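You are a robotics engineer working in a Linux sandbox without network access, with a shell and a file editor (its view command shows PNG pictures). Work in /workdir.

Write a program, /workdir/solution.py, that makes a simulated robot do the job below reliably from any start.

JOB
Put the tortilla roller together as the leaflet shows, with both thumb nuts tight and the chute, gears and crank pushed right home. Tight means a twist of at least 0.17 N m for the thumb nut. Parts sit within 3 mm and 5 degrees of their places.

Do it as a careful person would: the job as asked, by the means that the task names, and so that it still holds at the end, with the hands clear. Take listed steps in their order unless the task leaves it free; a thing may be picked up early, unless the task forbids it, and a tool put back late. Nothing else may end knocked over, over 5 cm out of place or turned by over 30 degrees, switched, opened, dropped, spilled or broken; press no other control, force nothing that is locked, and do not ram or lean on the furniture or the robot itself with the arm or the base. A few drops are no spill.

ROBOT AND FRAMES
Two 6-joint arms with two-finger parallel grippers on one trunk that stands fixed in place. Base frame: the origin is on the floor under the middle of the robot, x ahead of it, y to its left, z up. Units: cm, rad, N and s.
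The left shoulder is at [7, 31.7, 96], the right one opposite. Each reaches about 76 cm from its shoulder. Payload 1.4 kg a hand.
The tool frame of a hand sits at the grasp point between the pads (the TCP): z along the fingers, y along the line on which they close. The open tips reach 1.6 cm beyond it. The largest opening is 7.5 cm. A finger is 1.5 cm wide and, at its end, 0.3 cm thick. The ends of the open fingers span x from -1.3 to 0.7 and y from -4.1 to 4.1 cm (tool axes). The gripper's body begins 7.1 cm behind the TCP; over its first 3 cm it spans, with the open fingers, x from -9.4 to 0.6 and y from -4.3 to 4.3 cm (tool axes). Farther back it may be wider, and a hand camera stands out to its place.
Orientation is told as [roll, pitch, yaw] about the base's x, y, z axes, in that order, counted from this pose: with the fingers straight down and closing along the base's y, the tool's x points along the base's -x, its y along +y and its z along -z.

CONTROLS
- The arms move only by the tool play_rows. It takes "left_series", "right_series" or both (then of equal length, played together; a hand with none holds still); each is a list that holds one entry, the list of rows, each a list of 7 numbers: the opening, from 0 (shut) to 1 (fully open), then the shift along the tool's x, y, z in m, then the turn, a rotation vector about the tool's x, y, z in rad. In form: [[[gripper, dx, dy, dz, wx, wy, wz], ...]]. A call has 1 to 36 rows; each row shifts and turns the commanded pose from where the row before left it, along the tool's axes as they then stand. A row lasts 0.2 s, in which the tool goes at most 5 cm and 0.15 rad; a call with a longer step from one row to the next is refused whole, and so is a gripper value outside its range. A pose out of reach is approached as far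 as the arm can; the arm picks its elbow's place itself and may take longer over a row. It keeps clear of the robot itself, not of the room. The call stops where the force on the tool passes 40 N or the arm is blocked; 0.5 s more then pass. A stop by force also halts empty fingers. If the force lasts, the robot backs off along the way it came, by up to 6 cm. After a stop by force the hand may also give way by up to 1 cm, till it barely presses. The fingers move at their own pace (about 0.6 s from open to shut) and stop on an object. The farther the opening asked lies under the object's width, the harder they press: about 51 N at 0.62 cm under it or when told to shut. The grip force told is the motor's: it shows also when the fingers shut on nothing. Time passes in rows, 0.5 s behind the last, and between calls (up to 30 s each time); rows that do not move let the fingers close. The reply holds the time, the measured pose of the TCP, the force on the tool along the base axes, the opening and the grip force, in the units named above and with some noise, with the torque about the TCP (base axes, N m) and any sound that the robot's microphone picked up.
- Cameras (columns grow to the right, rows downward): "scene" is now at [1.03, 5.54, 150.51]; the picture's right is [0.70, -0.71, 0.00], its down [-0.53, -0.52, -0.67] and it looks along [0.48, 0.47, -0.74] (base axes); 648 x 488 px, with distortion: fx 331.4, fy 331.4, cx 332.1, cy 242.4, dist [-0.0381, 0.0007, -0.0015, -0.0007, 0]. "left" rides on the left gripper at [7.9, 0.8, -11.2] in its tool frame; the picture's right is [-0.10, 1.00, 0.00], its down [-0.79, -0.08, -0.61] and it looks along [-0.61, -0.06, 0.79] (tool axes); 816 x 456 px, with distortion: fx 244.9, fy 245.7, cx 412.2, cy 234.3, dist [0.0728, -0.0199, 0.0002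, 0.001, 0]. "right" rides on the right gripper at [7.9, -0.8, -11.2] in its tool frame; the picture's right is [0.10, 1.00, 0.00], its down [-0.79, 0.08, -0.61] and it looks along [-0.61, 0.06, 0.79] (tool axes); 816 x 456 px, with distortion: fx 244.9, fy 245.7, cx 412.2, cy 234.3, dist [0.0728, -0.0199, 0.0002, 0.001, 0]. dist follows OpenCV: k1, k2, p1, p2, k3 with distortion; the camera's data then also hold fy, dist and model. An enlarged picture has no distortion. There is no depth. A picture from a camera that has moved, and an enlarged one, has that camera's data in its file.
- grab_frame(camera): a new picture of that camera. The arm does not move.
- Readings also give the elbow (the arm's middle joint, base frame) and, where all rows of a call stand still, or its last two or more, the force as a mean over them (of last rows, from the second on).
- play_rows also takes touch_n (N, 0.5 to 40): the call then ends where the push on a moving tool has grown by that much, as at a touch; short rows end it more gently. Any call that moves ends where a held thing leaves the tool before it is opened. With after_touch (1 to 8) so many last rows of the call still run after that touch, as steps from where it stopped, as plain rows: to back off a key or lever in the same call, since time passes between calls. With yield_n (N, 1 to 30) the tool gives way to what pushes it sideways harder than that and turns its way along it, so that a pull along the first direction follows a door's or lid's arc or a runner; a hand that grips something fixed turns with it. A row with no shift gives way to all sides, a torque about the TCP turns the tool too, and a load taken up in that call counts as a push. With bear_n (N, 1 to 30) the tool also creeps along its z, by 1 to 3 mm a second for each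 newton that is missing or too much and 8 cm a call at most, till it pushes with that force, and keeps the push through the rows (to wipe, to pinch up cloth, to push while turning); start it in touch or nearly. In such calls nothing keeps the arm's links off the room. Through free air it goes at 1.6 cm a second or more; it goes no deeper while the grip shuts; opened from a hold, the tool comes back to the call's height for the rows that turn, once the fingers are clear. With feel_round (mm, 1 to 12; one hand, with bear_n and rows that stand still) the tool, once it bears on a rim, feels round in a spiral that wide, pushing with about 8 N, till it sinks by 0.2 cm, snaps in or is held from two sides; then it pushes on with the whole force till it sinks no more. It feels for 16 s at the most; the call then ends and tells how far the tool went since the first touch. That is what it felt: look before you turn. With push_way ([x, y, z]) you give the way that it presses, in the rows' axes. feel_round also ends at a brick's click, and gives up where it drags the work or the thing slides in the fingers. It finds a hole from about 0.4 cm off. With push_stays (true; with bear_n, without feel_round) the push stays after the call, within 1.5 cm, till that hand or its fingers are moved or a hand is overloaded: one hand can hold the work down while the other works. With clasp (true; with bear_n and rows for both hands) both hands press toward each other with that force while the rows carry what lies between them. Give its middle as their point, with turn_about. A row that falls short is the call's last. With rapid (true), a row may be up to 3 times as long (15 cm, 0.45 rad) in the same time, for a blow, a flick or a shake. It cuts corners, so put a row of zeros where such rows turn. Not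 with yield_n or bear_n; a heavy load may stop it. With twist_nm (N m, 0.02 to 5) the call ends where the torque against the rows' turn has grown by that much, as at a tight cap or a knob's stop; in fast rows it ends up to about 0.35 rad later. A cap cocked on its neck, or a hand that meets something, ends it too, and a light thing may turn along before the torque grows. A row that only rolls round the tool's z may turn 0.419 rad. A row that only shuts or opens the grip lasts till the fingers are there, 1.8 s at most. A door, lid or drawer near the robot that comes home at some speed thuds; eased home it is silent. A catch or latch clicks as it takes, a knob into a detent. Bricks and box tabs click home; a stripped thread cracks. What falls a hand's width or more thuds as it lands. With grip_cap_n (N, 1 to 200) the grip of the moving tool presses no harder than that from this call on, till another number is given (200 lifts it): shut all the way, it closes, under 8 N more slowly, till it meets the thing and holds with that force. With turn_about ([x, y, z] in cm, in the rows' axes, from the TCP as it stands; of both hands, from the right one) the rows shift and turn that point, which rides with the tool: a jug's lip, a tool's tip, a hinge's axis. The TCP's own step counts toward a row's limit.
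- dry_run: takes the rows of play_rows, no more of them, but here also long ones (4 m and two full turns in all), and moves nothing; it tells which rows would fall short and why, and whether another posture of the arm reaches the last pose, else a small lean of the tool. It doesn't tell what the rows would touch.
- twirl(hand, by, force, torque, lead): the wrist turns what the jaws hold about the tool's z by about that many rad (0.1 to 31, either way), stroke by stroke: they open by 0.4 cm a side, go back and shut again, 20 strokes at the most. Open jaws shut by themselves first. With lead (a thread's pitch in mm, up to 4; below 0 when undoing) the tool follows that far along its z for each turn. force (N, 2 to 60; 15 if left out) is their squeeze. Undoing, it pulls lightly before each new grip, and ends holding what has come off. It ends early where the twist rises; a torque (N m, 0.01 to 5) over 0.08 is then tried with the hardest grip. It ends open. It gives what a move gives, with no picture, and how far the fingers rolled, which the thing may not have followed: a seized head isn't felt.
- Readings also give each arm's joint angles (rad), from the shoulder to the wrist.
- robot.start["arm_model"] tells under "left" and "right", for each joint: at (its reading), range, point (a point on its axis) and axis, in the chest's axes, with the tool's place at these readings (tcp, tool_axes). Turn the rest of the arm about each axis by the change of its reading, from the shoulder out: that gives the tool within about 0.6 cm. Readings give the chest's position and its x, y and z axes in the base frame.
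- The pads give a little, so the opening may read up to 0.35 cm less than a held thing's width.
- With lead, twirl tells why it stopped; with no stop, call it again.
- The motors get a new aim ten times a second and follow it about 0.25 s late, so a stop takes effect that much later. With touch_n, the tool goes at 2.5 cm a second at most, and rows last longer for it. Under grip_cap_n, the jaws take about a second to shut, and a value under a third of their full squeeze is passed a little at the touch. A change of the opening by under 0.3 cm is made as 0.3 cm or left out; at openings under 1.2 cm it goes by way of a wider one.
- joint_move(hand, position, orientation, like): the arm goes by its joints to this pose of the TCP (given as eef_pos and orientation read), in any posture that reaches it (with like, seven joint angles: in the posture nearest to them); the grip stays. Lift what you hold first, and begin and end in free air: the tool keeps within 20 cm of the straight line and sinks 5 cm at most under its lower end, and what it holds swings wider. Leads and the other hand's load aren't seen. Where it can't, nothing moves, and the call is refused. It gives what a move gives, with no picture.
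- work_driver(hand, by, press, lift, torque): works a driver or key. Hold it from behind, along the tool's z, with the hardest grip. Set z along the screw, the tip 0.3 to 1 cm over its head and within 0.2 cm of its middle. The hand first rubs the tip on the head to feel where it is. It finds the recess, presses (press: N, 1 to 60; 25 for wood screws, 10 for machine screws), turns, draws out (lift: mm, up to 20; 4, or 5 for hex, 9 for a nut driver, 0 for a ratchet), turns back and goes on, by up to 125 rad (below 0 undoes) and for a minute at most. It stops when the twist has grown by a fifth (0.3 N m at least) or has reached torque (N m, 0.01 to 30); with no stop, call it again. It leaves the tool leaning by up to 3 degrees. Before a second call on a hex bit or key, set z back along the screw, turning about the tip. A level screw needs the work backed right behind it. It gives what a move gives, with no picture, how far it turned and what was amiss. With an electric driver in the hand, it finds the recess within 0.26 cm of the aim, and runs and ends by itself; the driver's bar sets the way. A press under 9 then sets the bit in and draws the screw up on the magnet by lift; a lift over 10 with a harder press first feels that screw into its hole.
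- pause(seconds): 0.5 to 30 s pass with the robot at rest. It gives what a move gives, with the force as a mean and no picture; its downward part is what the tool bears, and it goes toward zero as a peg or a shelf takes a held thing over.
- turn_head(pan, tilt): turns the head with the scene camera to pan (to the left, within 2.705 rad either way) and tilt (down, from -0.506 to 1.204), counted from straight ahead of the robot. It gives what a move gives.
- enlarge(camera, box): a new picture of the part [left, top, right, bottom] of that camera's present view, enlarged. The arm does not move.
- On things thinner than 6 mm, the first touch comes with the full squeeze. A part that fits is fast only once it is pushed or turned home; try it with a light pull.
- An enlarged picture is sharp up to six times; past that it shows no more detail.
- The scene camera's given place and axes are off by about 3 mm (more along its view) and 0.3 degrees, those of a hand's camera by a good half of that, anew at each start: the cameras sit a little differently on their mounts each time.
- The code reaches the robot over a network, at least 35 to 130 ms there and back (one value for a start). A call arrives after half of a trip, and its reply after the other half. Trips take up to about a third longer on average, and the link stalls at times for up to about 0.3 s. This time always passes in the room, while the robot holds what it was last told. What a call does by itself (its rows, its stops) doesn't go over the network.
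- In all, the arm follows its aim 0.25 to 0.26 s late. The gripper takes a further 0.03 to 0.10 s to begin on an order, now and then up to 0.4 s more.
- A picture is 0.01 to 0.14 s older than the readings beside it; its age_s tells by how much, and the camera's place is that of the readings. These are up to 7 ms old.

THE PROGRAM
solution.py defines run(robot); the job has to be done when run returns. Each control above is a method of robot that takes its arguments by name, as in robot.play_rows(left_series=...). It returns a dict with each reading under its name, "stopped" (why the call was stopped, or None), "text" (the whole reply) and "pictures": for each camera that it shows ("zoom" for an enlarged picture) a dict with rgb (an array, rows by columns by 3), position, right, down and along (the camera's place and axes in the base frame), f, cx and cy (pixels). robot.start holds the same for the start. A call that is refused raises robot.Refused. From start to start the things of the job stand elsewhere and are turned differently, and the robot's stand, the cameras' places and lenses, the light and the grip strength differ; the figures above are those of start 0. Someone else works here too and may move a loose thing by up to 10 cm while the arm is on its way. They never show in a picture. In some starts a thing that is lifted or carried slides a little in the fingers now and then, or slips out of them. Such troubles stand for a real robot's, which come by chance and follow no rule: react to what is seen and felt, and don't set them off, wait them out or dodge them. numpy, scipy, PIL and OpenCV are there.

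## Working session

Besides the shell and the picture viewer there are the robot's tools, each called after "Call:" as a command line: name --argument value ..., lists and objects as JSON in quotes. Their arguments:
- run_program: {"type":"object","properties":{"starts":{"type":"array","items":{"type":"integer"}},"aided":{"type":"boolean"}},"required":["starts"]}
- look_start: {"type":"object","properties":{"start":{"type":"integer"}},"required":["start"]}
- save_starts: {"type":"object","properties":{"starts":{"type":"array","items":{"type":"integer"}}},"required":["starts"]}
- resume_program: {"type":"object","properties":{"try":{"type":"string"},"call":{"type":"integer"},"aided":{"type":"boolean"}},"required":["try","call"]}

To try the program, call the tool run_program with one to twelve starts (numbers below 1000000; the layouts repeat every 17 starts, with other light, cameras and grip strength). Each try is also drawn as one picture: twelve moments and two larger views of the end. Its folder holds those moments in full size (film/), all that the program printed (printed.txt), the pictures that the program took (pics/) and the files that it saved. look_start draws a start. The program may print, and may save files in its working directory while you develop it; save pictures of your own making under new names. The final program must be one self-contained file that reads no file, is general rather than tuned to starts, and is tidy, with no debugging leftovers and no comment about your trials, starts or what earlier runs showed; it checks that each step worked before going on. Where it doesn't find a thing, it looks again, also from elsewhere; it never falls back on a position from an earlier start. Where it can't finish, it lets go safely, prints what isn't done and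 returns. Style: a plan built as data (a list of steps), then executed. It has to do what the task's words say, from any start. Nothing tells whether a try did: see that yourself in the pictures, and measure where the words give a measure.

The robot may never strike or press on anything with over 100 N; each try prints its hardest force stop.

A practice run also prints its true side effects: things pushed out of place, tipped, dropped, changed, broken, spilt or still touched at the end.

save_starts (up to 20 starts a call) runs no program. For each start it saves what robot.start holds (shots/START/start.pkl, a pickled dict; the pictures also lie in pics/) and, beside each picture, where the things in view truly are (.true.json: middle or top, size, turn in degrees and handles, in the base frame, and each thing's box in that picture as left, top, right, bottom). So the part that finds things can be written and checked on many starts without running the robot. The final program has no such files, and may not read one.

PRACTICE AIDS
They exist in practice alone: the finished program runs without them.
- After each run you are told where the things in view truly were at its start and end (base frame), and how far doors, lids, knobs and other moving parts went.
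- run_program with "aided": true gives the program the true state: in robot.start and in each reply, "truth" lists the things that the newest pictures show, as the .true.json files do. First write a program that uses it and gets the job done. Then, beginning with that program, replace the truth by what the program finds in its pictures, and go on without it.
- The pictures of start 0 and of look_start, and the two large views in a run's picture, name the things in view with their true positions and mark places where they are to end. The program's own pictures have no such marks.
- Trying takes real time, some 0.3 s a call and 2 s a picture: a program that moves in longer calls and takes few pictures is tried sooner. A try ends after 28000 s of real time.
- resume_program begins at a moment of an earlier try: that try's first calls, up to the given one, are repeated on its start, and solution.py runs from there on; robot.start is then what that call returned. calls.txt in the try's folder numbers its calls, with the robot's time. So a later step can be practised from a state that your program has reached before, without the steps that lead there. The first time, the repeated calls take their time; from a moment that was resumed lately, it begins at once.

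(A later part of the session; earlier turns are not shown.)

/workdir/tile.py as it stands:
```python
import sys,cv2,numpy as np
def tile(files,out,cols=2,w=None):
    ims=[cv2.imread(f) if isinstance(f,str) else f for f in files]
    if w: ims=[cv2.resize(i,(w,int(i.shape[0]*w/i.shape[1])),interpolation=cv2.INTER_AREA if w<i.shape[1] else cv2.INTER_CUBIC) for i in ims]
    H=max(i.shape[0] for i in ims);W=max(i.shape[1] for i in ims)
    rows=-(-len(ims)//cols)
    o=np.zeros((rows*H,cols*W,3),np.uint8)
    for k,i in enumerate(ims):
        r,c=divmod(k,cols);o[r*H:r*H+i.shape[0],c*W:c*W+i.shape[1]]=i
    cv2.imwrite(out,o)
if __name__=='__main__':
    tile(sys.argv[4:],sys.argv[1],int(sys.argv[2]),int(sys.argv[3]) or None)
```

```bash
cd /workdir; cat runs/004*/printed.txt | cut -c1-700; ls runs/004*/pics | wc -l
```

```text
/workdir/runs/004_start1 ['.link', 'solution.py', 'printed.txt', 'pics'] True 2 3.13.15 (main, Aug  5 2026, 12:25:43) [GCC 15.3.0]
['Refused', 'start']
dict_keys(['stopped', 'text', 'time', 'left_eef_pos', 'left_orientation', 'left_wrist_force', 'left_wrist_torque', 'left_opening', 'left_gripper_force', 'left_joint angles', 'left_elbow', 'right_eef_pos', 'right_orientation', 'right_wrist_force', 'right_wrist_torque', 'right_opening', 'right_gripper_force', 'right_joint angles', 'right_elbow', 'chest position', 'chest axes', 'head pan, tilt', 'truth', 'pictures', 'arm_model'])
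[{'name': 'tortilla chute', 'centre': [59.4, -10.7, 76.9], 'size': [13.4, 14.5, 5.8], 'yaw': -92.0, 'tilt': 0, 'foot_top_z': [74.0, 79.8]}, {'name': 'plain roller', 'centre': [64.6, 35.9, 76.8], 'size': [20.6, 4.0, 4.0], 'yaw': -87.0, 'tilt': 6, 'foot_top_z': [74.6, 79.0]}, {'name': 'forming roller', 'centre': [57.4, 35.1, 76.8], 'size': [21.6, 4.0, 4.0], 'yaw': -87.0, 'tilt': 6, 'foot_top_z': [74.6, 79.0]}, {'name': 'bearing bar', 'centre': [69.0, 6.9, 75.0], 'size': [1.8, 8.0, 2.0], 'yaw': -161.0, 'tilt': 0, 'foot_top_z': [74.0, 76.0]}, {'name': 'bearing bar', 'centre': [36.7, 12.9, 75.0], 'size': [1.8, 8.0, 2.0], 'yaw': -118.0, 'tilt': 0, 'foot_top_z': [74.0, 76.0]}, {'name': 'roller gear
zero 0.93 1.0 None [] [29.44, 15.5, 101.74] [-0.009, 0.005, -0.003] [0.0, -0.3, 0.2] [0.476, 0.171, 0.0, 1.492, 1.478, 1.56, 0.473]
time: 1.0
left_eef_pos: [29.44, 15.5, 101.74]
left_orientation: [-0.009, 0.005, -0.003]
left_wrist_force: [0.0, -0.3, 0.2]
left_mean force: [0.11, -0.42, -0.07]
left_wrist_torque: [-0.01, 0.0, -0.03]
left_opening: 7.51
left_gripper_force: 0.0
left_joint angles: [0.476, 0.171, 0.0, 1.492, 1.478, 1.56, 0.473]
left_elbow: [11.7, 27.0, 122.0]
right_eef_pos: [26.71, -5.86, 101.72]
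right_orientation: [0.004, -0.002, 0.002]
right_wrist_force: [0.7, -0.2, -0.6]
right_mean force: [-0.31, -0.48, -0.12]
right_wrist_torque: [0.03, 0.02, 0.01]
right_opening: 7.51
right_gripper_force: 0.1
right_joint angles: [0.764, 0.305, 0.0, 1.323, 1.51, 1.569, 0.763]
right_elbow: [13.21, -23.12, 121.2]
left joints allow a turn about the tool's z of: [2.618, -1.571]
chest position: [-0.01, 0.01, 95.99]
chest axes: [[1.0, 0.0, 0.0], [0.0, 1.0, 0.0], [0.0, 0.0, 1.0]]
head pan, tilt: [0.077, 1.007]
dict_keys(['stopped', 'text', 'time', 'left_eef_pos', 'left_orientation', 'left_wrist_force', 'left_mean force', 'left_wrist_torque', 'left_opening', 'left_gripper_force', 'left_joint angles', 'left_elbow', 'right_eef_pos', 'right_orientation', 'right_wrist_force', 'right_mean force', 'right_wrist_torque', 'right_opening', 'right_gripper_force', 'right_joint angles', 'right_elbow', "left joints allow a turn about the tool's z of", 'chest position', 'chest axes', 'head pan, tilt', 'truth', 'pictures'])
zero 0.87 2.0 None [] [29.44, 15.5, 101.74] [-0.009, 0.005, -0.003] [-0.1, 0.1, 0.2] [0.476, 0.171, 0.0, 1.492, 1.478, 1.56, 0.473]
zero 0.57 3.0 None [] [29.44, 15.5, 101.74] [-0.009, 0.005, -0.003] [-0.8, -0.7, 0.2] [0.476, 0.171, 0.0, 1.492, 1.478, 1.56, 0.473]
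x+10 0.77 4.5 None [] [35.44, 15.49, 101.57] [-0.009, 0.002, -0.002] [-2.9, 0.8, -1.2] [0.401, 0.391, 0.0, 1.213, 1.536, 1.562, 0.4]
pause 0.76 6.1 None [] [35.45, 15.49, 101.57] [-0.009, 0.002, -0.002] [-1.6, -0.1, -1.1] [0.401, 0.391, 0.0, 1.213, 1.536, 1.562, 0.4]
time: 6.1
left_eef_pos: [35.45, 15.49, 101.57]
left_orientation: [-0.009, 0.002, -0.002]
left_wrist_force: [-1.6, -0.1, -1.1]
left_mean force: [-2.02, 0.77, -1.08]
left_wrist_torque: [-0.04, -0.04, 0.02]
left_opening: 7.51
left_gripper_force: 0.0
left_joint angles: [0.401, 0.391, 0.0, 1.213, 1.536, 1.562, 0.4]
left_elbow: [17.11, 25.32, 120.4]
right_eef_pos: [26.71, -5.86, 101.72]
right_orientation: [0.004, -0.002, 0.002]
right_wrist_force: [-0.3, -0.4, -0.5]
right_mean force: [-0.23, -0.11, -0.09]
right_wrist_torque: [-0.04, 0.01, 0.02]
right_opening: 7.51
right_gripper_force: 0.0
right_joint angles: [0.764, 0.305, 0.0, 1.323, 1.51, 1.569, 0.763]
right_elbow: [13.21, -23.12, 121.2]
chest position: [-0.01, 0.01, 95.99]
chest axes: [[1.0, 0.0, 0.0], [0.0, 1.0, 0.0], [0.0, 0.0, 1.0]]
head pan, tilt: [0.077, 1.007]
z-6 1.14 7.3 None [] [35.4, 15.49, 95.47] [-0.007, 0.005, -0.002] [1.3, -1.3, 1.7] [0.401, 0.372, 0.0, 1.484, 1.288, 1.562, 0.401]
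y+.1 0.55 8.1 None [] [35.37, 15.55, 95.45] [-0.007, 0.005, -0.002] [1.4, -0.9, 0.6] [0.4, 0.372, 0.0, 1.485, 1.288, 1.562, 0.4]
y+.1 0.43 8.9 None [] [35.42, 15.65, 95.44] [-0.007, 0.007, -0.002] [-1.1, -0.3, -0.9] [0.398, 0.372, 0.0, 1.484, 1.288, 1.562, 0.396]
y+.1 0.45 9.7 None [] [35.42, 15.65, 95.44] [-0.007, 0.005, -0.002] [0.6, -0.1, -0.2] [0.398, 0.372, 0.0, 1.484, 1.288, 1.562, 0.396]
y+.1 0.50 10.6 None [] [35.37, 15.85, 95.46] [-0.007, 0.007, -0.002] [0.0, -0.1, -0.9] [0.393, 0.368, 0.0, 1.489, 1.288, 1.562, 0.391]
y+.1 0.50 11.4 None [] [35.41, 15.92, 95.51] [-0.007, 0.005, -0.002] [1.4, -1.3, 0.2] [0.391, 0.367, 0.0, 1.489, 1.288, 1.562, 0.389]
y+.1 0.82 12.2 None [] [35.39, 16.02, 95.49] [-0.007, 0.005, -0.002] [3.2, -1.7, 1.2] [0.389, 0.367, 0.0, 1.492, 1.286, 1.562, 0.386]
y-.1 0.44 13.0 None [] [35.46, 15.93, 95.6] [-0.009, 0.003, -0.004] [-2.4, 0.0, -1.2] [0.391, 0.368, 0.0, 1.485, 1.29, 1.562, 0.387]
y-.1 0.44 13.8 None [] [35.43, 15.91, 95.58] [-0.007, 0.003, -0.004] [1.1, -0.7, -0.4] [0.391, 0.367, 0.0, 1.487, 1.29, 1.562, 0.387]
y-.1 0.57 14.7 None [] [35.41, 15.84, 95.59] [-0.008, 0.003, -0.005] [-0.5, 1.6, 0.3] [0.393, 0.367, 0.0, 1.485, 1.29, 1.562, 0.387]
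y-.1 0.46 15.5 None [] [35.45, 15.74, 95.6] [-0.008, 0.001, -0.005] [-2.8, 1.2, -0.9] [0.396, 0.368, 0.0, 1.482, 1.29, 1.562, 0.389]
y-.1 0.47 16.3 None [] [35.39, 15.63, 95.61] [-0.008, 0.001, -0.005] [-0.8, -0.3, -0.7] [0.398, 0.368, 0.0, 1.484, 1.29, 1.562, 0.393]
y-.1 0.45 17.2 None [] [35.47, 15.53, 95.64] [-0.008, 0.001, -0.005] [-1.9, 1.9, -0.6] [0.4, 0.372, 0.0, 1.477, 1.292, 1.562, 0.394]
y-.1 0.82 18.0 None [] [35.48, 15.49, 95.62] [-0.009, 0.0, -0.007] [-1.2, 0.9, -0.8] [0.401, 0.372, 0.0, 1.478, 1.29, 1.562, 0.394]
y-.1 0.45 18.8 None [] [35.42, 15.4, 95.63] [-0.01, 0.0, -0.007] [0.4, 0.8, -0.1] [0.405, 0.37, 0.0, 1.478, 1.29, 1.562, 0.396]
z+.2 0.44 19.6 None [] [35.43, 15.26, 95.82] [-0.01, 0.0, -0.007] [-2.9, 2.4, -2.4] [0.408, 0.372, 0.0, 1.47, 1.297, 1.562, 0.401]
z+.2 0.44 20.4 None [] [35.45, 15.25, 95.95] [-0.01, -0.002, -0.007] [1.4, -1.2, 0.6] [0.407, 0.372, 0.0, 1.464, 1.3, 1.562, 0.401]
z+.2 0.46 21.3 None [] [35.41, 15.3, 96.15] [-0.009, 0.002, -0.007] [-2.4, 1.3, -2.1] [0.407, 0.374, 0.0, 1.454, 1.312, 1.562, 0.4]
z+.2 0.46 22.1 None [] [35.44, 15.29, 96.35] [-0.009, 0.0, -0.005] [-0.6, 0.3, -1.0] [0.407, 0.372, 0.0, 1.447, 1.319, 1.562, 0.4]
z+.2 0.53 23.1 None [] [35.5, 15.36, 96.54] [-0.01, 0.0, -0.004] [3.7, -1.4, 1.2] [0.403, 0.372, 0.0, 1.442, 1.325, 1.562, 0.4]
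z+.2 0.98 24.0 None [] [35.5, 15.33, 96.68] [-0.01, 0.0, -0.005] [-0.6, 0.5, -1.4] [0.405, 0.372, 0.0, 1.435, 1.332, 1.562, 0.4]
z+.2 0.44 24.8 None [] [35.48, 15.37, 96.95] [-0.009, 0.0, -0.005] [-1.1, 0.9, -1.1] [0.405, 0.374, 0.0, 1.422, 1.344, 1.562, 0.4]
z+.2 0.43 25.6 None [] [35.4, 15.35, 97.1] [-0.009, 0.002, -0.005] [0.2, -0.5, -0.9] [0.405, 0.372, 0.0, 1.419, 1.349, 1.562, 0.4]
z-.2 0.42 26.4 None [] [35.42, 15.36, 96.98] [-0.009, 0.004, -0.005] [1.4, 0.2, 1.3] [0.405, 0.372, 0.0, 1.422, 1.346, 1.562, 0.4]
z-.2 0.43 27.3 None [] [35.35, 15.39, 96.79] [-0.007, 0.004, -0.005] [1.9, -0.7, 1.2] [0.405, 0.372, 0.0, 1.431, 1.339, 1.562, 0.4]
z-.2 0.42 28.1 None [] [35.37, 15.35, 96.54] [-0.009, 0.004, -0.005] [1.4, -1.1, 0.5] [0.407, 0.372, 0.0, 1.44, 1.328, 1.562, 0.4]
z-.2 0.42 28.9 None [] [35.45, 15.32, 96.42] [-0.009, 0.002, -0.005] [-0.9, -0.4, -0.3] [0.405, 0.374, 0.0, 1.443, 1.323, 1.562, 0.4]
z-.2 0.82 29.7 None [] [35.41, 15.33, 96.27] [-0.009, 0.002, -0.005] [0.9, -0.1, 1.3] [0.405, 0.372, 0.0, 1.45, 1.318, 1.562, 0.401]
z-.2 0.43 30.5 None [] [35.35, 15.31, 96.05] [-0.009, 0.004, -0.005] [0.9, -1.1, 1.0] [0.407, 0.372, 0.0, 1.459, 1.309, 1.562, 0.401]
z-.2 0.43 31.4 None [] [35.36, 15.28, 95.82] [-0.009, 0.002, -0.007] [0.6, -0.3, 0.3] [0.408, 0.372, 0.0, 1.468, 1.3, 1.562, 0.401]
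z-.2 0.44 32.2 None [] [35.39, 15.22, 95.7] [-0.009, 0.002, -0.007] [1.1, 0.7, -0.2] [0.408, 0.372, 0.0, 1.473, 1.293, 1.562, 0.403]
{'stopped': None, 'text': 'left hand would fall short: row 1 (row 1: joint 4 at its end (1 is at the shoulder); short by 40.5 cm and 0.0 rad; no clear posture reaches the last pose from here)', 'left hand would fall short': 'row 1 (row 1: joint 4 at its end (1 is at the shoulder); short by 40.5 cm and 0.0 rad; no clear posture reaches the last pose from here)', 'truth': [{'name': 'tortilla chute', 'centre': [59.4, -10.7, 76.9], 'size': [13.4, 14.5, 5.8], 'yaw': -92.0, 'tilt': 0, 'foot_top_z': [74.0, 79.8]}, {'name': 'plain roller', 'centre': [64.6, 35.9, 76.8], 'size': [20.6, 4.0, 4.0], 'yaw': -87.0, 'tilt': 6, 'foot_top_z': [74.6, 79.0]}, {'name': 'forming roller', 'centre': [57.4, 35.1, 76
1.0544395446777344 dict_keys(['stopped', 'text', 'taken', 'truth', 'pictures']) taken
0.9112265110015869 dict_keys(['stopped', 'text', '4.13 times; it has an f, cx and cy of its own', 'truth', 'pictures']) 4.13 times; it has an f, cx and cy of its own
jm 0.84 33.8 None [] [30.09, 40.1, 99.96] [0.005, -0.002, 0.002] [3.0, 1.5, 0.1] [-0.339, 0.113, 0.0, 1.628, 1.396, 1.574, -0.339]
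time: 33.8
left_eef_pos: [30.09, 40.1, 99.96]
left_orientation: [0.005, -0.002, 0.002]
left_wrist_force: [3.0, 1.5, 0.1]
left_wrist_torque: [0.06, -0.03, 0.05]
left_opening: 7.51
left_gripper_force: 0.1
left_joint angles: [-0.339, 0.113, 0.0, 1.628, 1.396, 1.574, -0.339]
left_elbow: [10.71, 31.68, 122.21]
right_eef_pos: [26.71, -5.84, 101.72]
right_orientation: [0.005, -0.002, 0.002]
right_wrist_force: [-1.2, -0.3, -0.6]
right_wrist_torque: [0.01, 0.01, -0.02]
right_opening: 7.51
right_gripper_force: 0.0
right_joint angles: [0.764, 0.305, 0.0, 1.321, 1.51, 1.569, 0.763]
right_elbow: [13.21, -23.12, 121.2]
chest position: [-0.01, 0.01, 95.99]
chest axes: [[1.0, 0.0001, 0.0], [-0.0001, 1.0, 0.0], [0.0, 0.0, 1.0]]
head pan, tilt: [0.077, 1.007]
head 0.66 35.0 None [] [30.08, 40.11, 99.96] [0.005, -0.002, 0.002] [2.1, 0.6, 0.0] [-0.34, 0.113, 0.0, 1.628, 1.396, 1.574, -0.337]
time: 35.0
left_eef_pos: [30.08, 40.11, 99.96]
left_orientation: [0.005, -0.002, 0.002]
left_wrist_force: [2.1, 0.6, 0.0]
left_wrist_torque: [0.03, 0.02, 0.0]
left_opening: 7.51
left_gripper_force: 0.1
left_joint angles: [-0.34, 0.113, 0.0, 1.628, 1.396, 1.574, -0.337]
left_elbow: [10.71, 31.68, 122.21]
right_eef_pos: [26.71, -5.84, 101.73]
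right_orientation: [0.005, -0.002, 0.002]
right_wrist_force: [0.1, -1.4, 0.2]
right_wrist_torque: [0.03, 0.04, -0.02]
right_opening: 7.51
right_gripper_force: 0.1
right_joint angles: [0.764, 0.305, 0.0, 1.321, 1.51, 1.569, 0.763]
right_elbow: [13.21, -23.12, 121.2]
chest position: [-0.01, 0.01, 95.99]
chest axes: [[1.0, 0.0, 0.0], [0.0, 1.0, 0.0], [0.0, 0.0, 1.0]]
head pan, tilt: [0.098, 1.0]
10
```

```bash
mkdir -p /workdir/dev /workdir/src; cd /workdir; cat > dev/core0.py <<'E'
import numpy as np, pickle, cv2, time
from scipy.spatial.transform import Rotation as Rot
R0=np.diag([-1.,1,-1])
def T(R=None,p=(0,0,0)):
    M=np.eye(4)
    if R is not None: M[:3,:3]=R
    M[:3,3]=p; return M
def inv(M): return T(M[:3,:3].T,-M[:3,:3].T@M[:3,3])
def rot(v): return cv2.Rodrigues(np.array(v,float))[0]
def rotvec(R): return Rot.from_matrix(R).as_rotvec()
def rx(a): return rot([a,0,0])
def ry(a): return rot([0,a,0])
def rz(a): return rot([0,0,a])
def ap(M,p): return np.asarray(p,float)@M[:3,:3].T+M[:3,3]
def unit(v): v=np.asarray(v,float); return v/np.linalg.norm(v)
D=np.pi/180
SIDE={'left':1,'right':-1}
LO=np.array([-2.5,-1.53589,0.03491,-1.53589,-1.53589,-2.05949]); HI=np.array([2.5,2.05949,3.05433,1.53589,1.53589,2.05949])
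def joints(r,h):
    q=r[h+'_joint angles']; s=-SIDE[h]
    return np.array([s*q[0],q[1],q[3],q[4],s*(q[5]-np.pi/2),s*q[6]])
L1,L2,L3,BEND=26.405,25.22,7.40,0.2397
WT=np.array([4.44,0,16.62])
def fk_all(h,q):
    M=T(rz(q[0]),[6,30*SIDE[h],96]); out=[M]
    M=M@T(ry(q[1]),[2,0,0]); out.append(M)
    M=M@T(ry(q[2]),[0,0,L1]); out.append(M)
    M=M@T(ry(q[3]),[-L2*np.sin(BEND),0,L2*np.cos(BEND)]); out.append(M)
    M=M@T(rx(q[4]),[0,0,L3]); out.append(M)
    M=M@T(rz(q[5])); out.append(M)
    out.append(M@T(None,WT)); return out
def fk(h,q): return fk_all(h,q)[-1]
def ik(h,M):
    R=M[:3,:3]; w=M[:3,3]-R@WT-[6,30*SIDE[h],96]
    q0=np.arctan2(w[1],w[0]); A=rz(-q0)@R
    q4=np.arcsin(np.clip(-A[1,2],-1,1)); s=np.arctan2(A[0,2],A[2,2])%(2*np.pi); q5=np.arctan2(A[1,0],A[1,1])
    a=np.hypot(w[0],w[1])-2-L3*np.sin(s); b=w[2]-L3*np.cos(s)
    c=(a*a+b*b-L1*L1-L2*L2)/(2*L1*L2)
    if abs(c)>1: return None
    e=np.arccos(c); q1=np.arctan2(a,b)-np.arctan2(L2*np.sin(e),L1+L2*c)
    return np.array([q0,q1,e+BEND,s-q1-e-BEND,q4,q5])
def margin(q):
    if q is None: return -1
    return min((q-LO).min(),(HI-q).min(),q[2]-BEND-0.15)
def pose(r,h): return T(Rot.from_euler('xyz',r[h+'_orientation']).as_matrix()@R0,r[h+'_eef_pos'])
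def tool(p,roll=0,pitch=0,yaw=0): return T(rz(yaw*D)@ry(pitch*D)@rx(roll*D)@R0,p)
def camT(p): 
    R=np.array([p['right'],p['down'],p['along']]).T; u,_,v=np.linalg.svd(R); return T(u@v,p['position'])
class Bot:
    def __init__(s,robot):
        s.robot=robot; s.r=robot.start; s.g={h:min(1,s.r[h+'_opening']/7.5) for h in SIDE}; s.log=[]
        s.mount={h:inv(pose(s.r,h))@camT(robot.start['pictures'][h]) for h in SIDE if h in robot.start['pictures']}
    def pose(s,h): return pose(s.r,h)
    def rows(s,h,rows,**k):
        for i in range(0,len(rows),36):
            s.r=s.robot.play_rows(**{h+'_series':[[list(map(float,x)) for x in rows[i:i+36]]]},**k)
            if s.r['stopped']: print('STOP',s.r['stopped']); break
        return s.r
    def path(s,h,Ms,**k):
        rows=[];C=s.pose(h)
        for M in Ms:
            d=inv(C)@M; rows.append([s.g[h],*(d[:3,3]/100),*rotvec(d[:3,:3])]); C=M
        return s.rows(h,rows,**k)
    def line(s,h,M,v=3.,w=.12,**k):
        C=s.pose(h); rv=rotvec(C[:3,:3].T@M[:3,:3]); d=M[:3,3]-C[:3,3]
        n=int(max(np.linalg.norm(d)/v,np.linalg.norm(rv)/w))+1
        return s.path(h,[T(C[:3,:3]@rot(rv*t),C[:3,3]+d*t) for t in np.arange(1,n+1)/n],**k)
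    def jm(s,h,M):
        q1=ik(h,M); assert margin(q1)>0,q1
        q0=ik(h,s.pose(h)); n=1
        while True:
            Ms=[fk(h,q0+(q1-q0)*t) for t in np.arange(n+1)/n]
            ds=[inv(a)@b for a,b in zip(Ms,Ms[1:])]
            if max(max(np.linalg.norm(d[:3,3])/4,np.linalg.norm(rotvec(d[:3,:3]))/.13) for d in ds)<1: break
            n+=1
        return s.path(h,Ms[1:])
    def keep(s,tag,r,key):
        p=r['pictures'][key]; s.log.append(dict(tag=tag,pic=p,r={k:v for k,v in s.r.items() if k not in('pictures','text')},truth=r.get('truth'))); return p
    def grab(s,c,tag=''): return s.keep(tag+':'+c,s.robot.grab_frame(camera=c),c)
    def zoom(s,c,box,tag=''): return s.keep(tag+':z'+c,s.robot.enlarge(camera=c,box=[int(round(b)) for b in box]),'zoom')
    def save(s): pickle.dump(s.log,open('log.pkl','wb'))
def proj(p,X,M=None):
    M=camT(p) if M is None else M
    x=ap(inv(M),X); u=x[...,0]/x[...,2]; v=x[...,1]/x[...,2]
    if 'dist' in p:
        k1,k2,p1,p2,k3=p['dist']; r2=u*u+v*v; k=1+k1*r2+k2*r2*r2+k3*r2**3
        u,v=u*k+2*p1*u*v+p2*(r2+2*u*u),v*k+p1*(r2+2*v*v)+2*p2*u*v
    return np.stack([p['f']*u+p['cx'],p.get('fy',p['f'])*v+p['cy']],-1)
E
cat > dev/t1.py <<'E'
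from core0 import *
for i in [0,1,5,12]:
    d=pickle.load(open(f'../shots/{i}/start.pkl','rb'))
    for h in SIDE:
        q=joints(d,h); e=inv(pose(d,h))@fk(h,q)
        print(i,h,e[:3,3].round(3),rotvec(e[:3,:3]).round(4),(ik(h,pose(d,h))-q).round(3))
        m=inv(pose(d,h))@camT(d['pictures'][h]); print('   ',m[:3,3].round(3),rotvec(m[:3,:3]).round(4))
# reach: min forward tilt at radius r and height z
for z in [76,80,84,88,92,96,100]:
    print(z,[next((t for t in range(0,90) if margin(ik('left',tool([6+r,30,z],pitch=-t)))>0.05),None) for r in range(35,76,5)])
E
cd dev; python3 t1.py
```

```text
0 left [0.052 0.013 0.002] [-0.0008  0.0011 -0.001 ] [-0.001  0.001 -0.001  0.     0.001 -0.   ]
    [  7.935   0.794 -11.165] [-0.4954 -0.549   1.6023]
0 right [0.095 0.008 0.054] [-0.0008  0.0024  0.002 ] [ 0.     0.001 -0.004  0.001  0.001 -0.002]
    [  7.818  -0.823 -11.038] [-0.533  -0.4857  1.4179]
1 left [ 0.015 -0.069  0.014] [ 0.0009 -0.0006  0.    ] [ 0.002  0.    -0.001  0.001 -0.001  0.002]
    [  7.959   0.806 -11.168] [-0.4968 -0.5465  1.6034]
1 right [ 0.03  -0.036 -0.018] [0.0002 0.0006 0.001 ] [ 0.     0.001 -0.001 -0.001  0.    -0.001]
    [  7.8    -0.87  -11.069] [-0.533  -0.4826  1.4173]
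5 left [ 0.079 -0.024 -0.002] [-0.0011  0.0008 -0.    ] [ 0.002  0.001 -0.002 -0.001  0.001  0.002]
    [  7.964   0.749 -11.227] [-0.4977 -0.5474  1.601 ]
5 right [ 0.046 -0.02  -0.014] [-0.0004  0.0001 -0.    ] [-0.     0.002 -0.002  0.     0.    -0.   ]
    [  7.792  -0.782 -11.082] [-0.5338 -0.4832  1.4141]
12 left [ 0.071 -0.003 -0.051] [-0.     -0.0007 -0.    ] [-0.002  0.002 -0.    -0.001 -0.    -0.002]
    [  7.931   0.714 -11.188] [-0.4958 -0.5488  1.6012]
12 right [ 0.053 -0.007 -0.042] [-0.0003 -0.0007  0.    ] [ 0.001  0.002 -0.001 -0.001  0.001  0.001]
    [  7.895  -0.679 -11.08 ] [-0.5333 -0.4831  1.4164]
76 [0, 0, 0, 3, 15, 27, 39, 54, 81]
80 [0, 0, 0, 5, 16, 28, 40, 54, 75]
84 [0, 0, 0, 7, 18, 30, 42, 55, 73]
88 [0, 0, 0, 9, 21, 32, 44, 57, 74]
92 [0, 0, 3, 13, 24, 35, 46, 59, 75]
96 [0, 1, 8, 17, 28, 39, 50, 62, 78]
100 [2, 7, 14, 23, 33, 43, 54, 66, 82]
```

```bash
cd /workdir; cat > dev/e1.py <<'E'
from core0 import *
def zoom_on(b,c,pts,tag,full=None,M=None):
    full=full or b.grab(c,tag)
    uv=proj(full,pts); lo=uv.min(0); hi=uv.max(0); H,W=full['rgb'].shape[:2]
    lo=np.maximum(lo,0); hi=np.minimum(hi,[W,H])
    if (hi-lo).min()<10: return
    return b.zoom(c,[*lo,*hi],tag)
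def box(c,s): return np.array([[c[0]+i*s[0],c[1]+j*s[1],c[2]+k*s[2]] for i in(-.5,.5) for j in (-.5,.5) for k in (-.5,.5)])
def run(robot):
    b=Bot(robot)
    b.jm('left',tool([20,48,101],yaw=50)); b.jm('right',tool([22,-46,101],yaw=-45))
    sc=b.grab('scene','clear')
    F=np.array([53,6.5,81])
    zoom_on(b,'scene',box(F,[20,18,15]),'frame',sc)
    for t in robot.start['truth']:
        if t['name']!='drying board': zoom_on(b,'scene',box(t['centre'],[max(t['size'])]*2+[4]),t['name'],sc)
    for h in ['left','right']:
        s=SIDE[h]
        V=[([44,6,96],0,-10,0),([48,6,98],0,-25,0),([40,6,88],0,-10,0),([38,6,84],0,-35,0),([50,6+s*8,97],0,-25,-s*40),([52,6+s*12,95],0,-15,-s*85),
           ([52,6+s*17,88],0,-15,-s*85),([46,6+s*14,90],0,-5,-s*50),([52,6+s*8,95],0,-20,0),([55,6+s*4,98],0,-35,0),([46,6-s*5,96],0,-30,s*30),([36,6+s*5,100],0,-5,-s*20)]
        for k,(p,ro,pi,ya) in enumerate(V):
            az=np.arctan2(p[1]-30*s,p[0]-6)
            M=T(rz(az)@ry(pi*D)@rz(ya*D-az)@R0,p)
            if margin(ik(h,M))<0.02: print('skip',h,k,ik(h,M)); continue
            b.line(h,M)
            zoom_on(b,h,box(F,[20,18,15]),f'v{k}')
        b.jm(h,tool([22,46*s,101],yaw=45*s))
    b.save()
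E
cat > mk.sh <<'E'
#!/bin/bash
# make a stub solution.py that runs dev/$1.py
cat > /workdir/solution.py <<F
import sys
sys.dont_write_bytecode=True
sys.path.insert(0,'/workdir/dev')
from $1 import run
F
E
chmod +x mk.sh; ./mk.sh e1
```

```text
(no output)
```

Call:
run_program --starts '[1]' --aided true

```text
start 1: the program ran to its end; ended at 59 s after 70 calls; force stops 1, the hardest at 40 N; side effects: none; picture: runs/005_start1/film.png
truly, at the start (base frame, cm): tortilla chute middle [59.4, -10.7, 76.9], turned -92.0 degrees; plain roller middle [64.6, 35.9, 76.8], turned -87.0 degrees; forming roller middle [57.4, 35.1, 76.8], turned -87.0 degrees; bearing bar middle [69.0, 6.9, 75.0], turned -161.0 degrees; bearing bar middle [36.7, 12.9, 75.0], turned -118.0 degrees; roller gear middle [47.0, 42.5, 76.8], turned -55.0 degrees; roller gear middle [36.5, 26.2, 76.0], turned -37.0 degrees; roller crank middle [38.6, -25.3, 75.1], turned -92.0 degrees; dough hopper middle [54.3, -29.0, 77.9], turned -119.0 degrees; thumb nut middle [37.8, 6.0, 74.8], turned -88.0 degrees; thumb nut middle [41.1, -8.3, 74.8], turned 109.0 degrees; drying board middle [57.2, 35.3, 74.7], turned -87.0 degrees
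truly, at the end (base frame, cm): tortilla chute middle [59.4, -10.7, 76.9], turned -92.0 degrees; plain roller middle [64.6, 35.9, 76.8], turned -87.0 degrees; forming roller middle [57.4, 35.1, 76.8], turned -87.0 degrees; bearing bar middle [69.0, 6.9, 75.0], turned -161.0 degrees; bearing bar middle [36.7, 12.9, 75.0], turned -118.0 degrees; roller gear middle [47.0, 42.5, 76.8], turned -55.0 degrees; roller gear middle [36.5, 26.2, 76.0], turned -37.0 degrees; roller crank middle [38.6, -25.3, 75.1], turned -92.0 degrees; dough hopper middle [54.3, -29.0, 77.9], turned -119.0 degrees; thumb nut middle [37.8, 6.0, 74.8], turned -88.0 degrees; thumb nut middle [41.1, -8.3, 74.8], turned 109.0 degrees; drying board middle [57.2, 35.3, 74.7], turned -87.0 degrees
STOP stopped in row 10 (left hand): the force on the tool passed its limit at 40 N (the readings are from after the stop); the commanded pose is now the measured one
STOP stopped in row 13 (left hand): the arm was blocked (forearm on something outside); the commanded pose is now the measured one
skip right 0 None
skip right 1 None
skip right 5 [ 0.55576038  1.03263448  0.40074263  1.44711671  0.01936169 -0.93031168]
skip right 8 None
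skip right 9 None
skip right 11 [ 0.75928884  0.92707852  0.36808387  1.75924221 -0.00370313  0.41038453]
```

```bash
cd /workdir; cat > dev/ls.py <<'E'
import sys; sys.path.insert(0,'/workdir'); sys.path.insert(0,'/workdir/dev')
import pickle,glob,cv2
from tile import tile
def load(n): return pickle.load(open(glob.glob(f'/workdir/runs/{int(n):03d}_*/log.pkl')[0],'rb'))
if __name__=='__main__':
    L=load(sys.argv[1])
    if len(sys.argv)==2:
        for i,e in enumerate(L): print(i,e['tag'],round(e['pic']['f']),end=' | ')
    else:
        ims=[]
        for i in map(int,sys.argv[4:]):
            im=L[i]['pic']['rgb'][:,:,::-1].copy(); cv2.putText(im,f"{i} {L[i]['tag']}",(5,20),0,.6,(0,0,255),2); ims.append(im)
        tile(ims,'/workdir/pics/v.png',int(sys.argv[2]),int(sys.argv[3]) or None)
E
python3 dev/ls.py 5; python3 dev/ls.py 5 3 650 0 13 15 17 19 21 23 25 27 29 31 33
```

```text
0 clear:scene 306 | 1 frame:zscene 1586 | 2 tortilla chute:zscene 2976 | 3 plain roller:zscene 2329 | 4 forming roller:zscene 2128 | 5 bearing bar:zscene 4386 | 6 bearing bar:zscene 4252 | 7 roller gear:zscene 4386 | 8 roller gear:zscene 4386 | 9 roller crank:zscene 3771 | 10 dough hopper:zscene 3145 | 11 thumb nut:zscene 4386 | 12 v0:left 245 | 13 v0:zleft 519 | 14 v1:left 245 | 15 v1:zleft 505 | 16 v2:left 245 | 17 v2:zleft 487 | 18 v3:left 245 | 19 v3:zleft 483 | 20 v4:left 245 | 21 v4:zleft 461 | 22 v5:left 245 | 23 v5:zleft 539 | 24 v6:left 245 | 25 v6:zleft 491 | 26 v7:left 245 | 27 v7:zleft 480 | 28 v8:left 245 | 29 v8:zleft 498 | 30 v9:left 245 | 31 v9:zleft 538 | 32 v10:left 245 | 33 v10:zleft 393 | 34 v11:left 245 | 35 v11:zleft 601 | 36 v2:right 245 | 37 v2:zright 486 | 38 v3:right 245 | 39 v3:zright 459 | 40 v4:right 245 | 41 v4:zright 469 | 42 v6:right 245 | 43 v6:zright 518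 | 44 v7:right 245 | 45 v7:zright 494 | 46 v10:right 245 | 47 v10:zright 397 | 
```

View /workdir/pics/v.png

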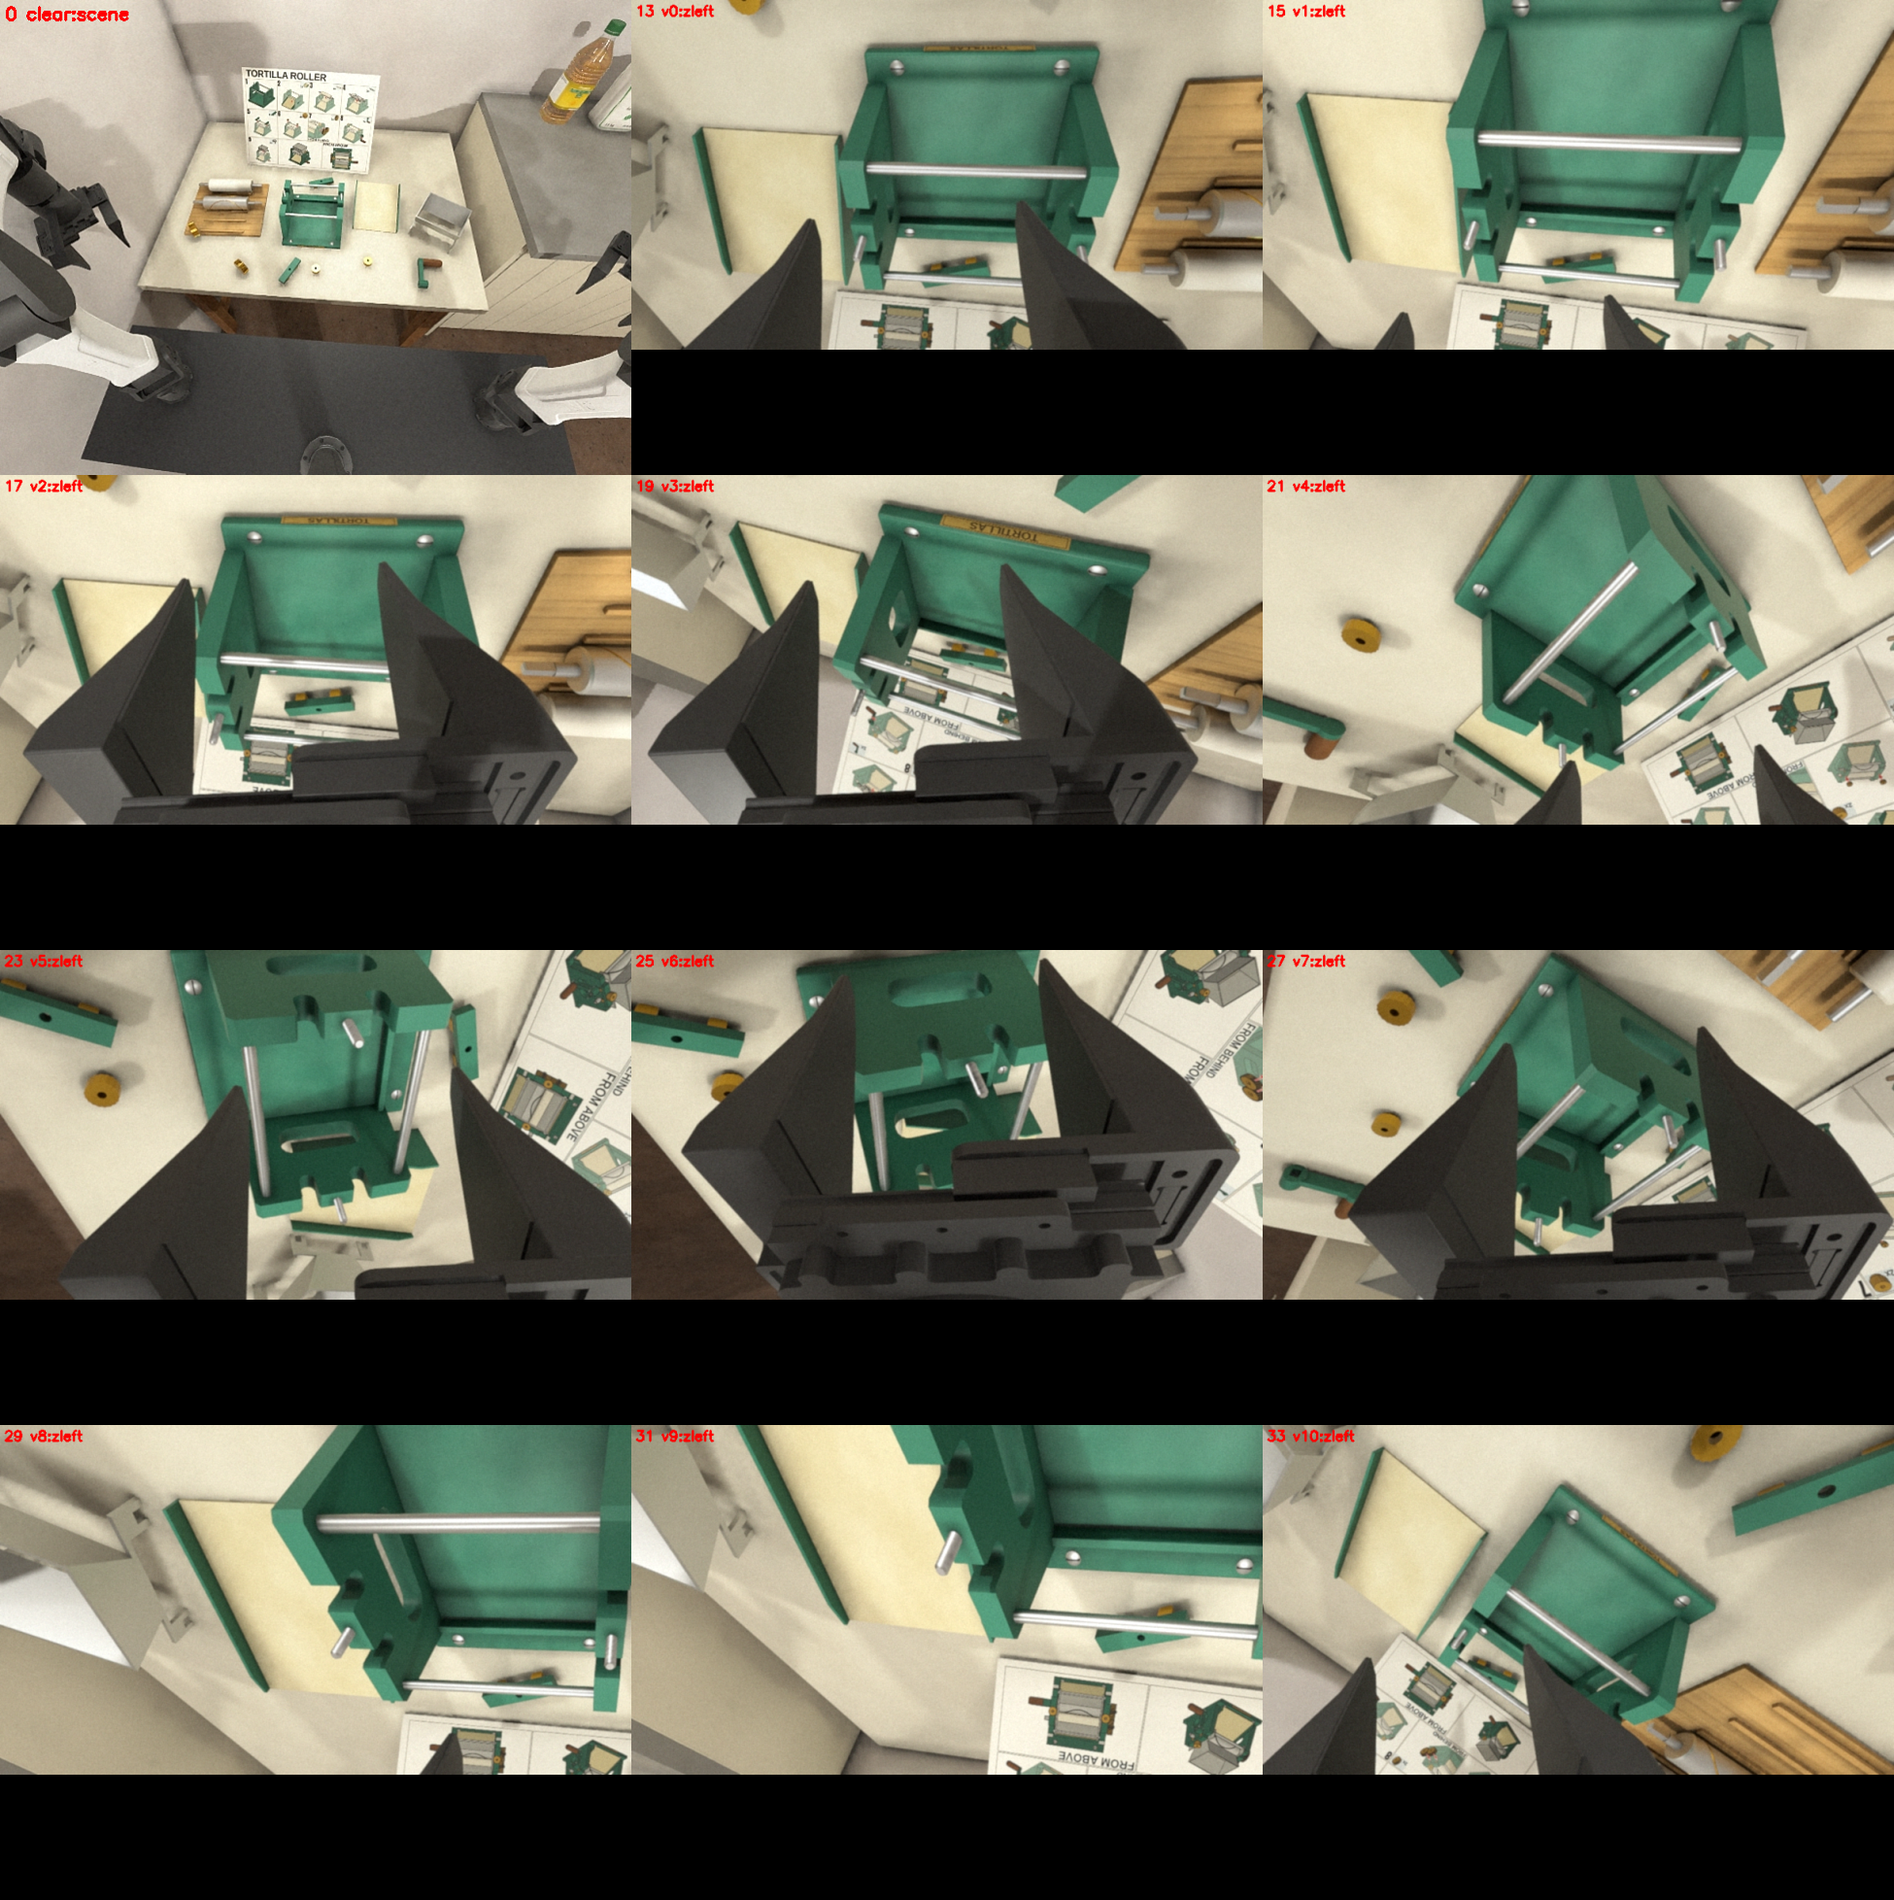

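```bash
cd /workdir; cat > dev/grid.py <<'E'
import sys; sys.path.insert(0,'/workdir/dev')
import cv2,numpy as np
from ls import load,tile
def grid(rgb,s=2,step=50,crop=None):
    im=rgb[:,:,::-1].copy(); x0=y0=0
    if crop: x0,y0,x1,y1=crop; im=im[y0:y1,x0:x1]
    im=(255*(im/255.)**0.7).astype(np.uint8)
    im=cv2.resize(im,None,fx=s,fy=s,interpolation=cv2.INTER_CUBIC)
    for x in range(-(-x0//step)*step,x0+im.shape[1]//s,step):
        for y in range(-(-y0//step)*step,y0+im.shape[0]//s,step):
            cv2.drawMarker(im,(int((x-x0+.5)*s),int((y-y0+.5)*s)),(0,0,255),0,7,1)
        cv2.putText(im,str(x),(int((x-x0)*s)-12,12),0,.45,(255,0,0),1)
    for y in range(-(-y0//step)*step,y0+im.shape[0]//s,step): cv2.putText(im,str(y),(0,int((y-y0)*s)+4),0,.45,(255,0,0),1)
    return im
if __name__=='__main__':
    L=load(sys.argv[1]); s=int(sys.argv[2])
    tile([grid(L[int(i)]['pic']['rgb'],s) for i in sys.argv[3:]],'/workdir/pics/v.png',1)
E
python3 dev/grid.py 5 2 1 23; head -8 runs/005*/calls.txt; grep -n -i stop runs/005*/calls.txt
```

```text
1 2.5 s play_rows
2 5.8 s play_rows
3 5.9 s grab_frame
4 6.0 s enlarge
5 6.1 s enlarge
6 6.2 s enlarge
7 6.4 s enlarge
8 6.5 s enlarge
```

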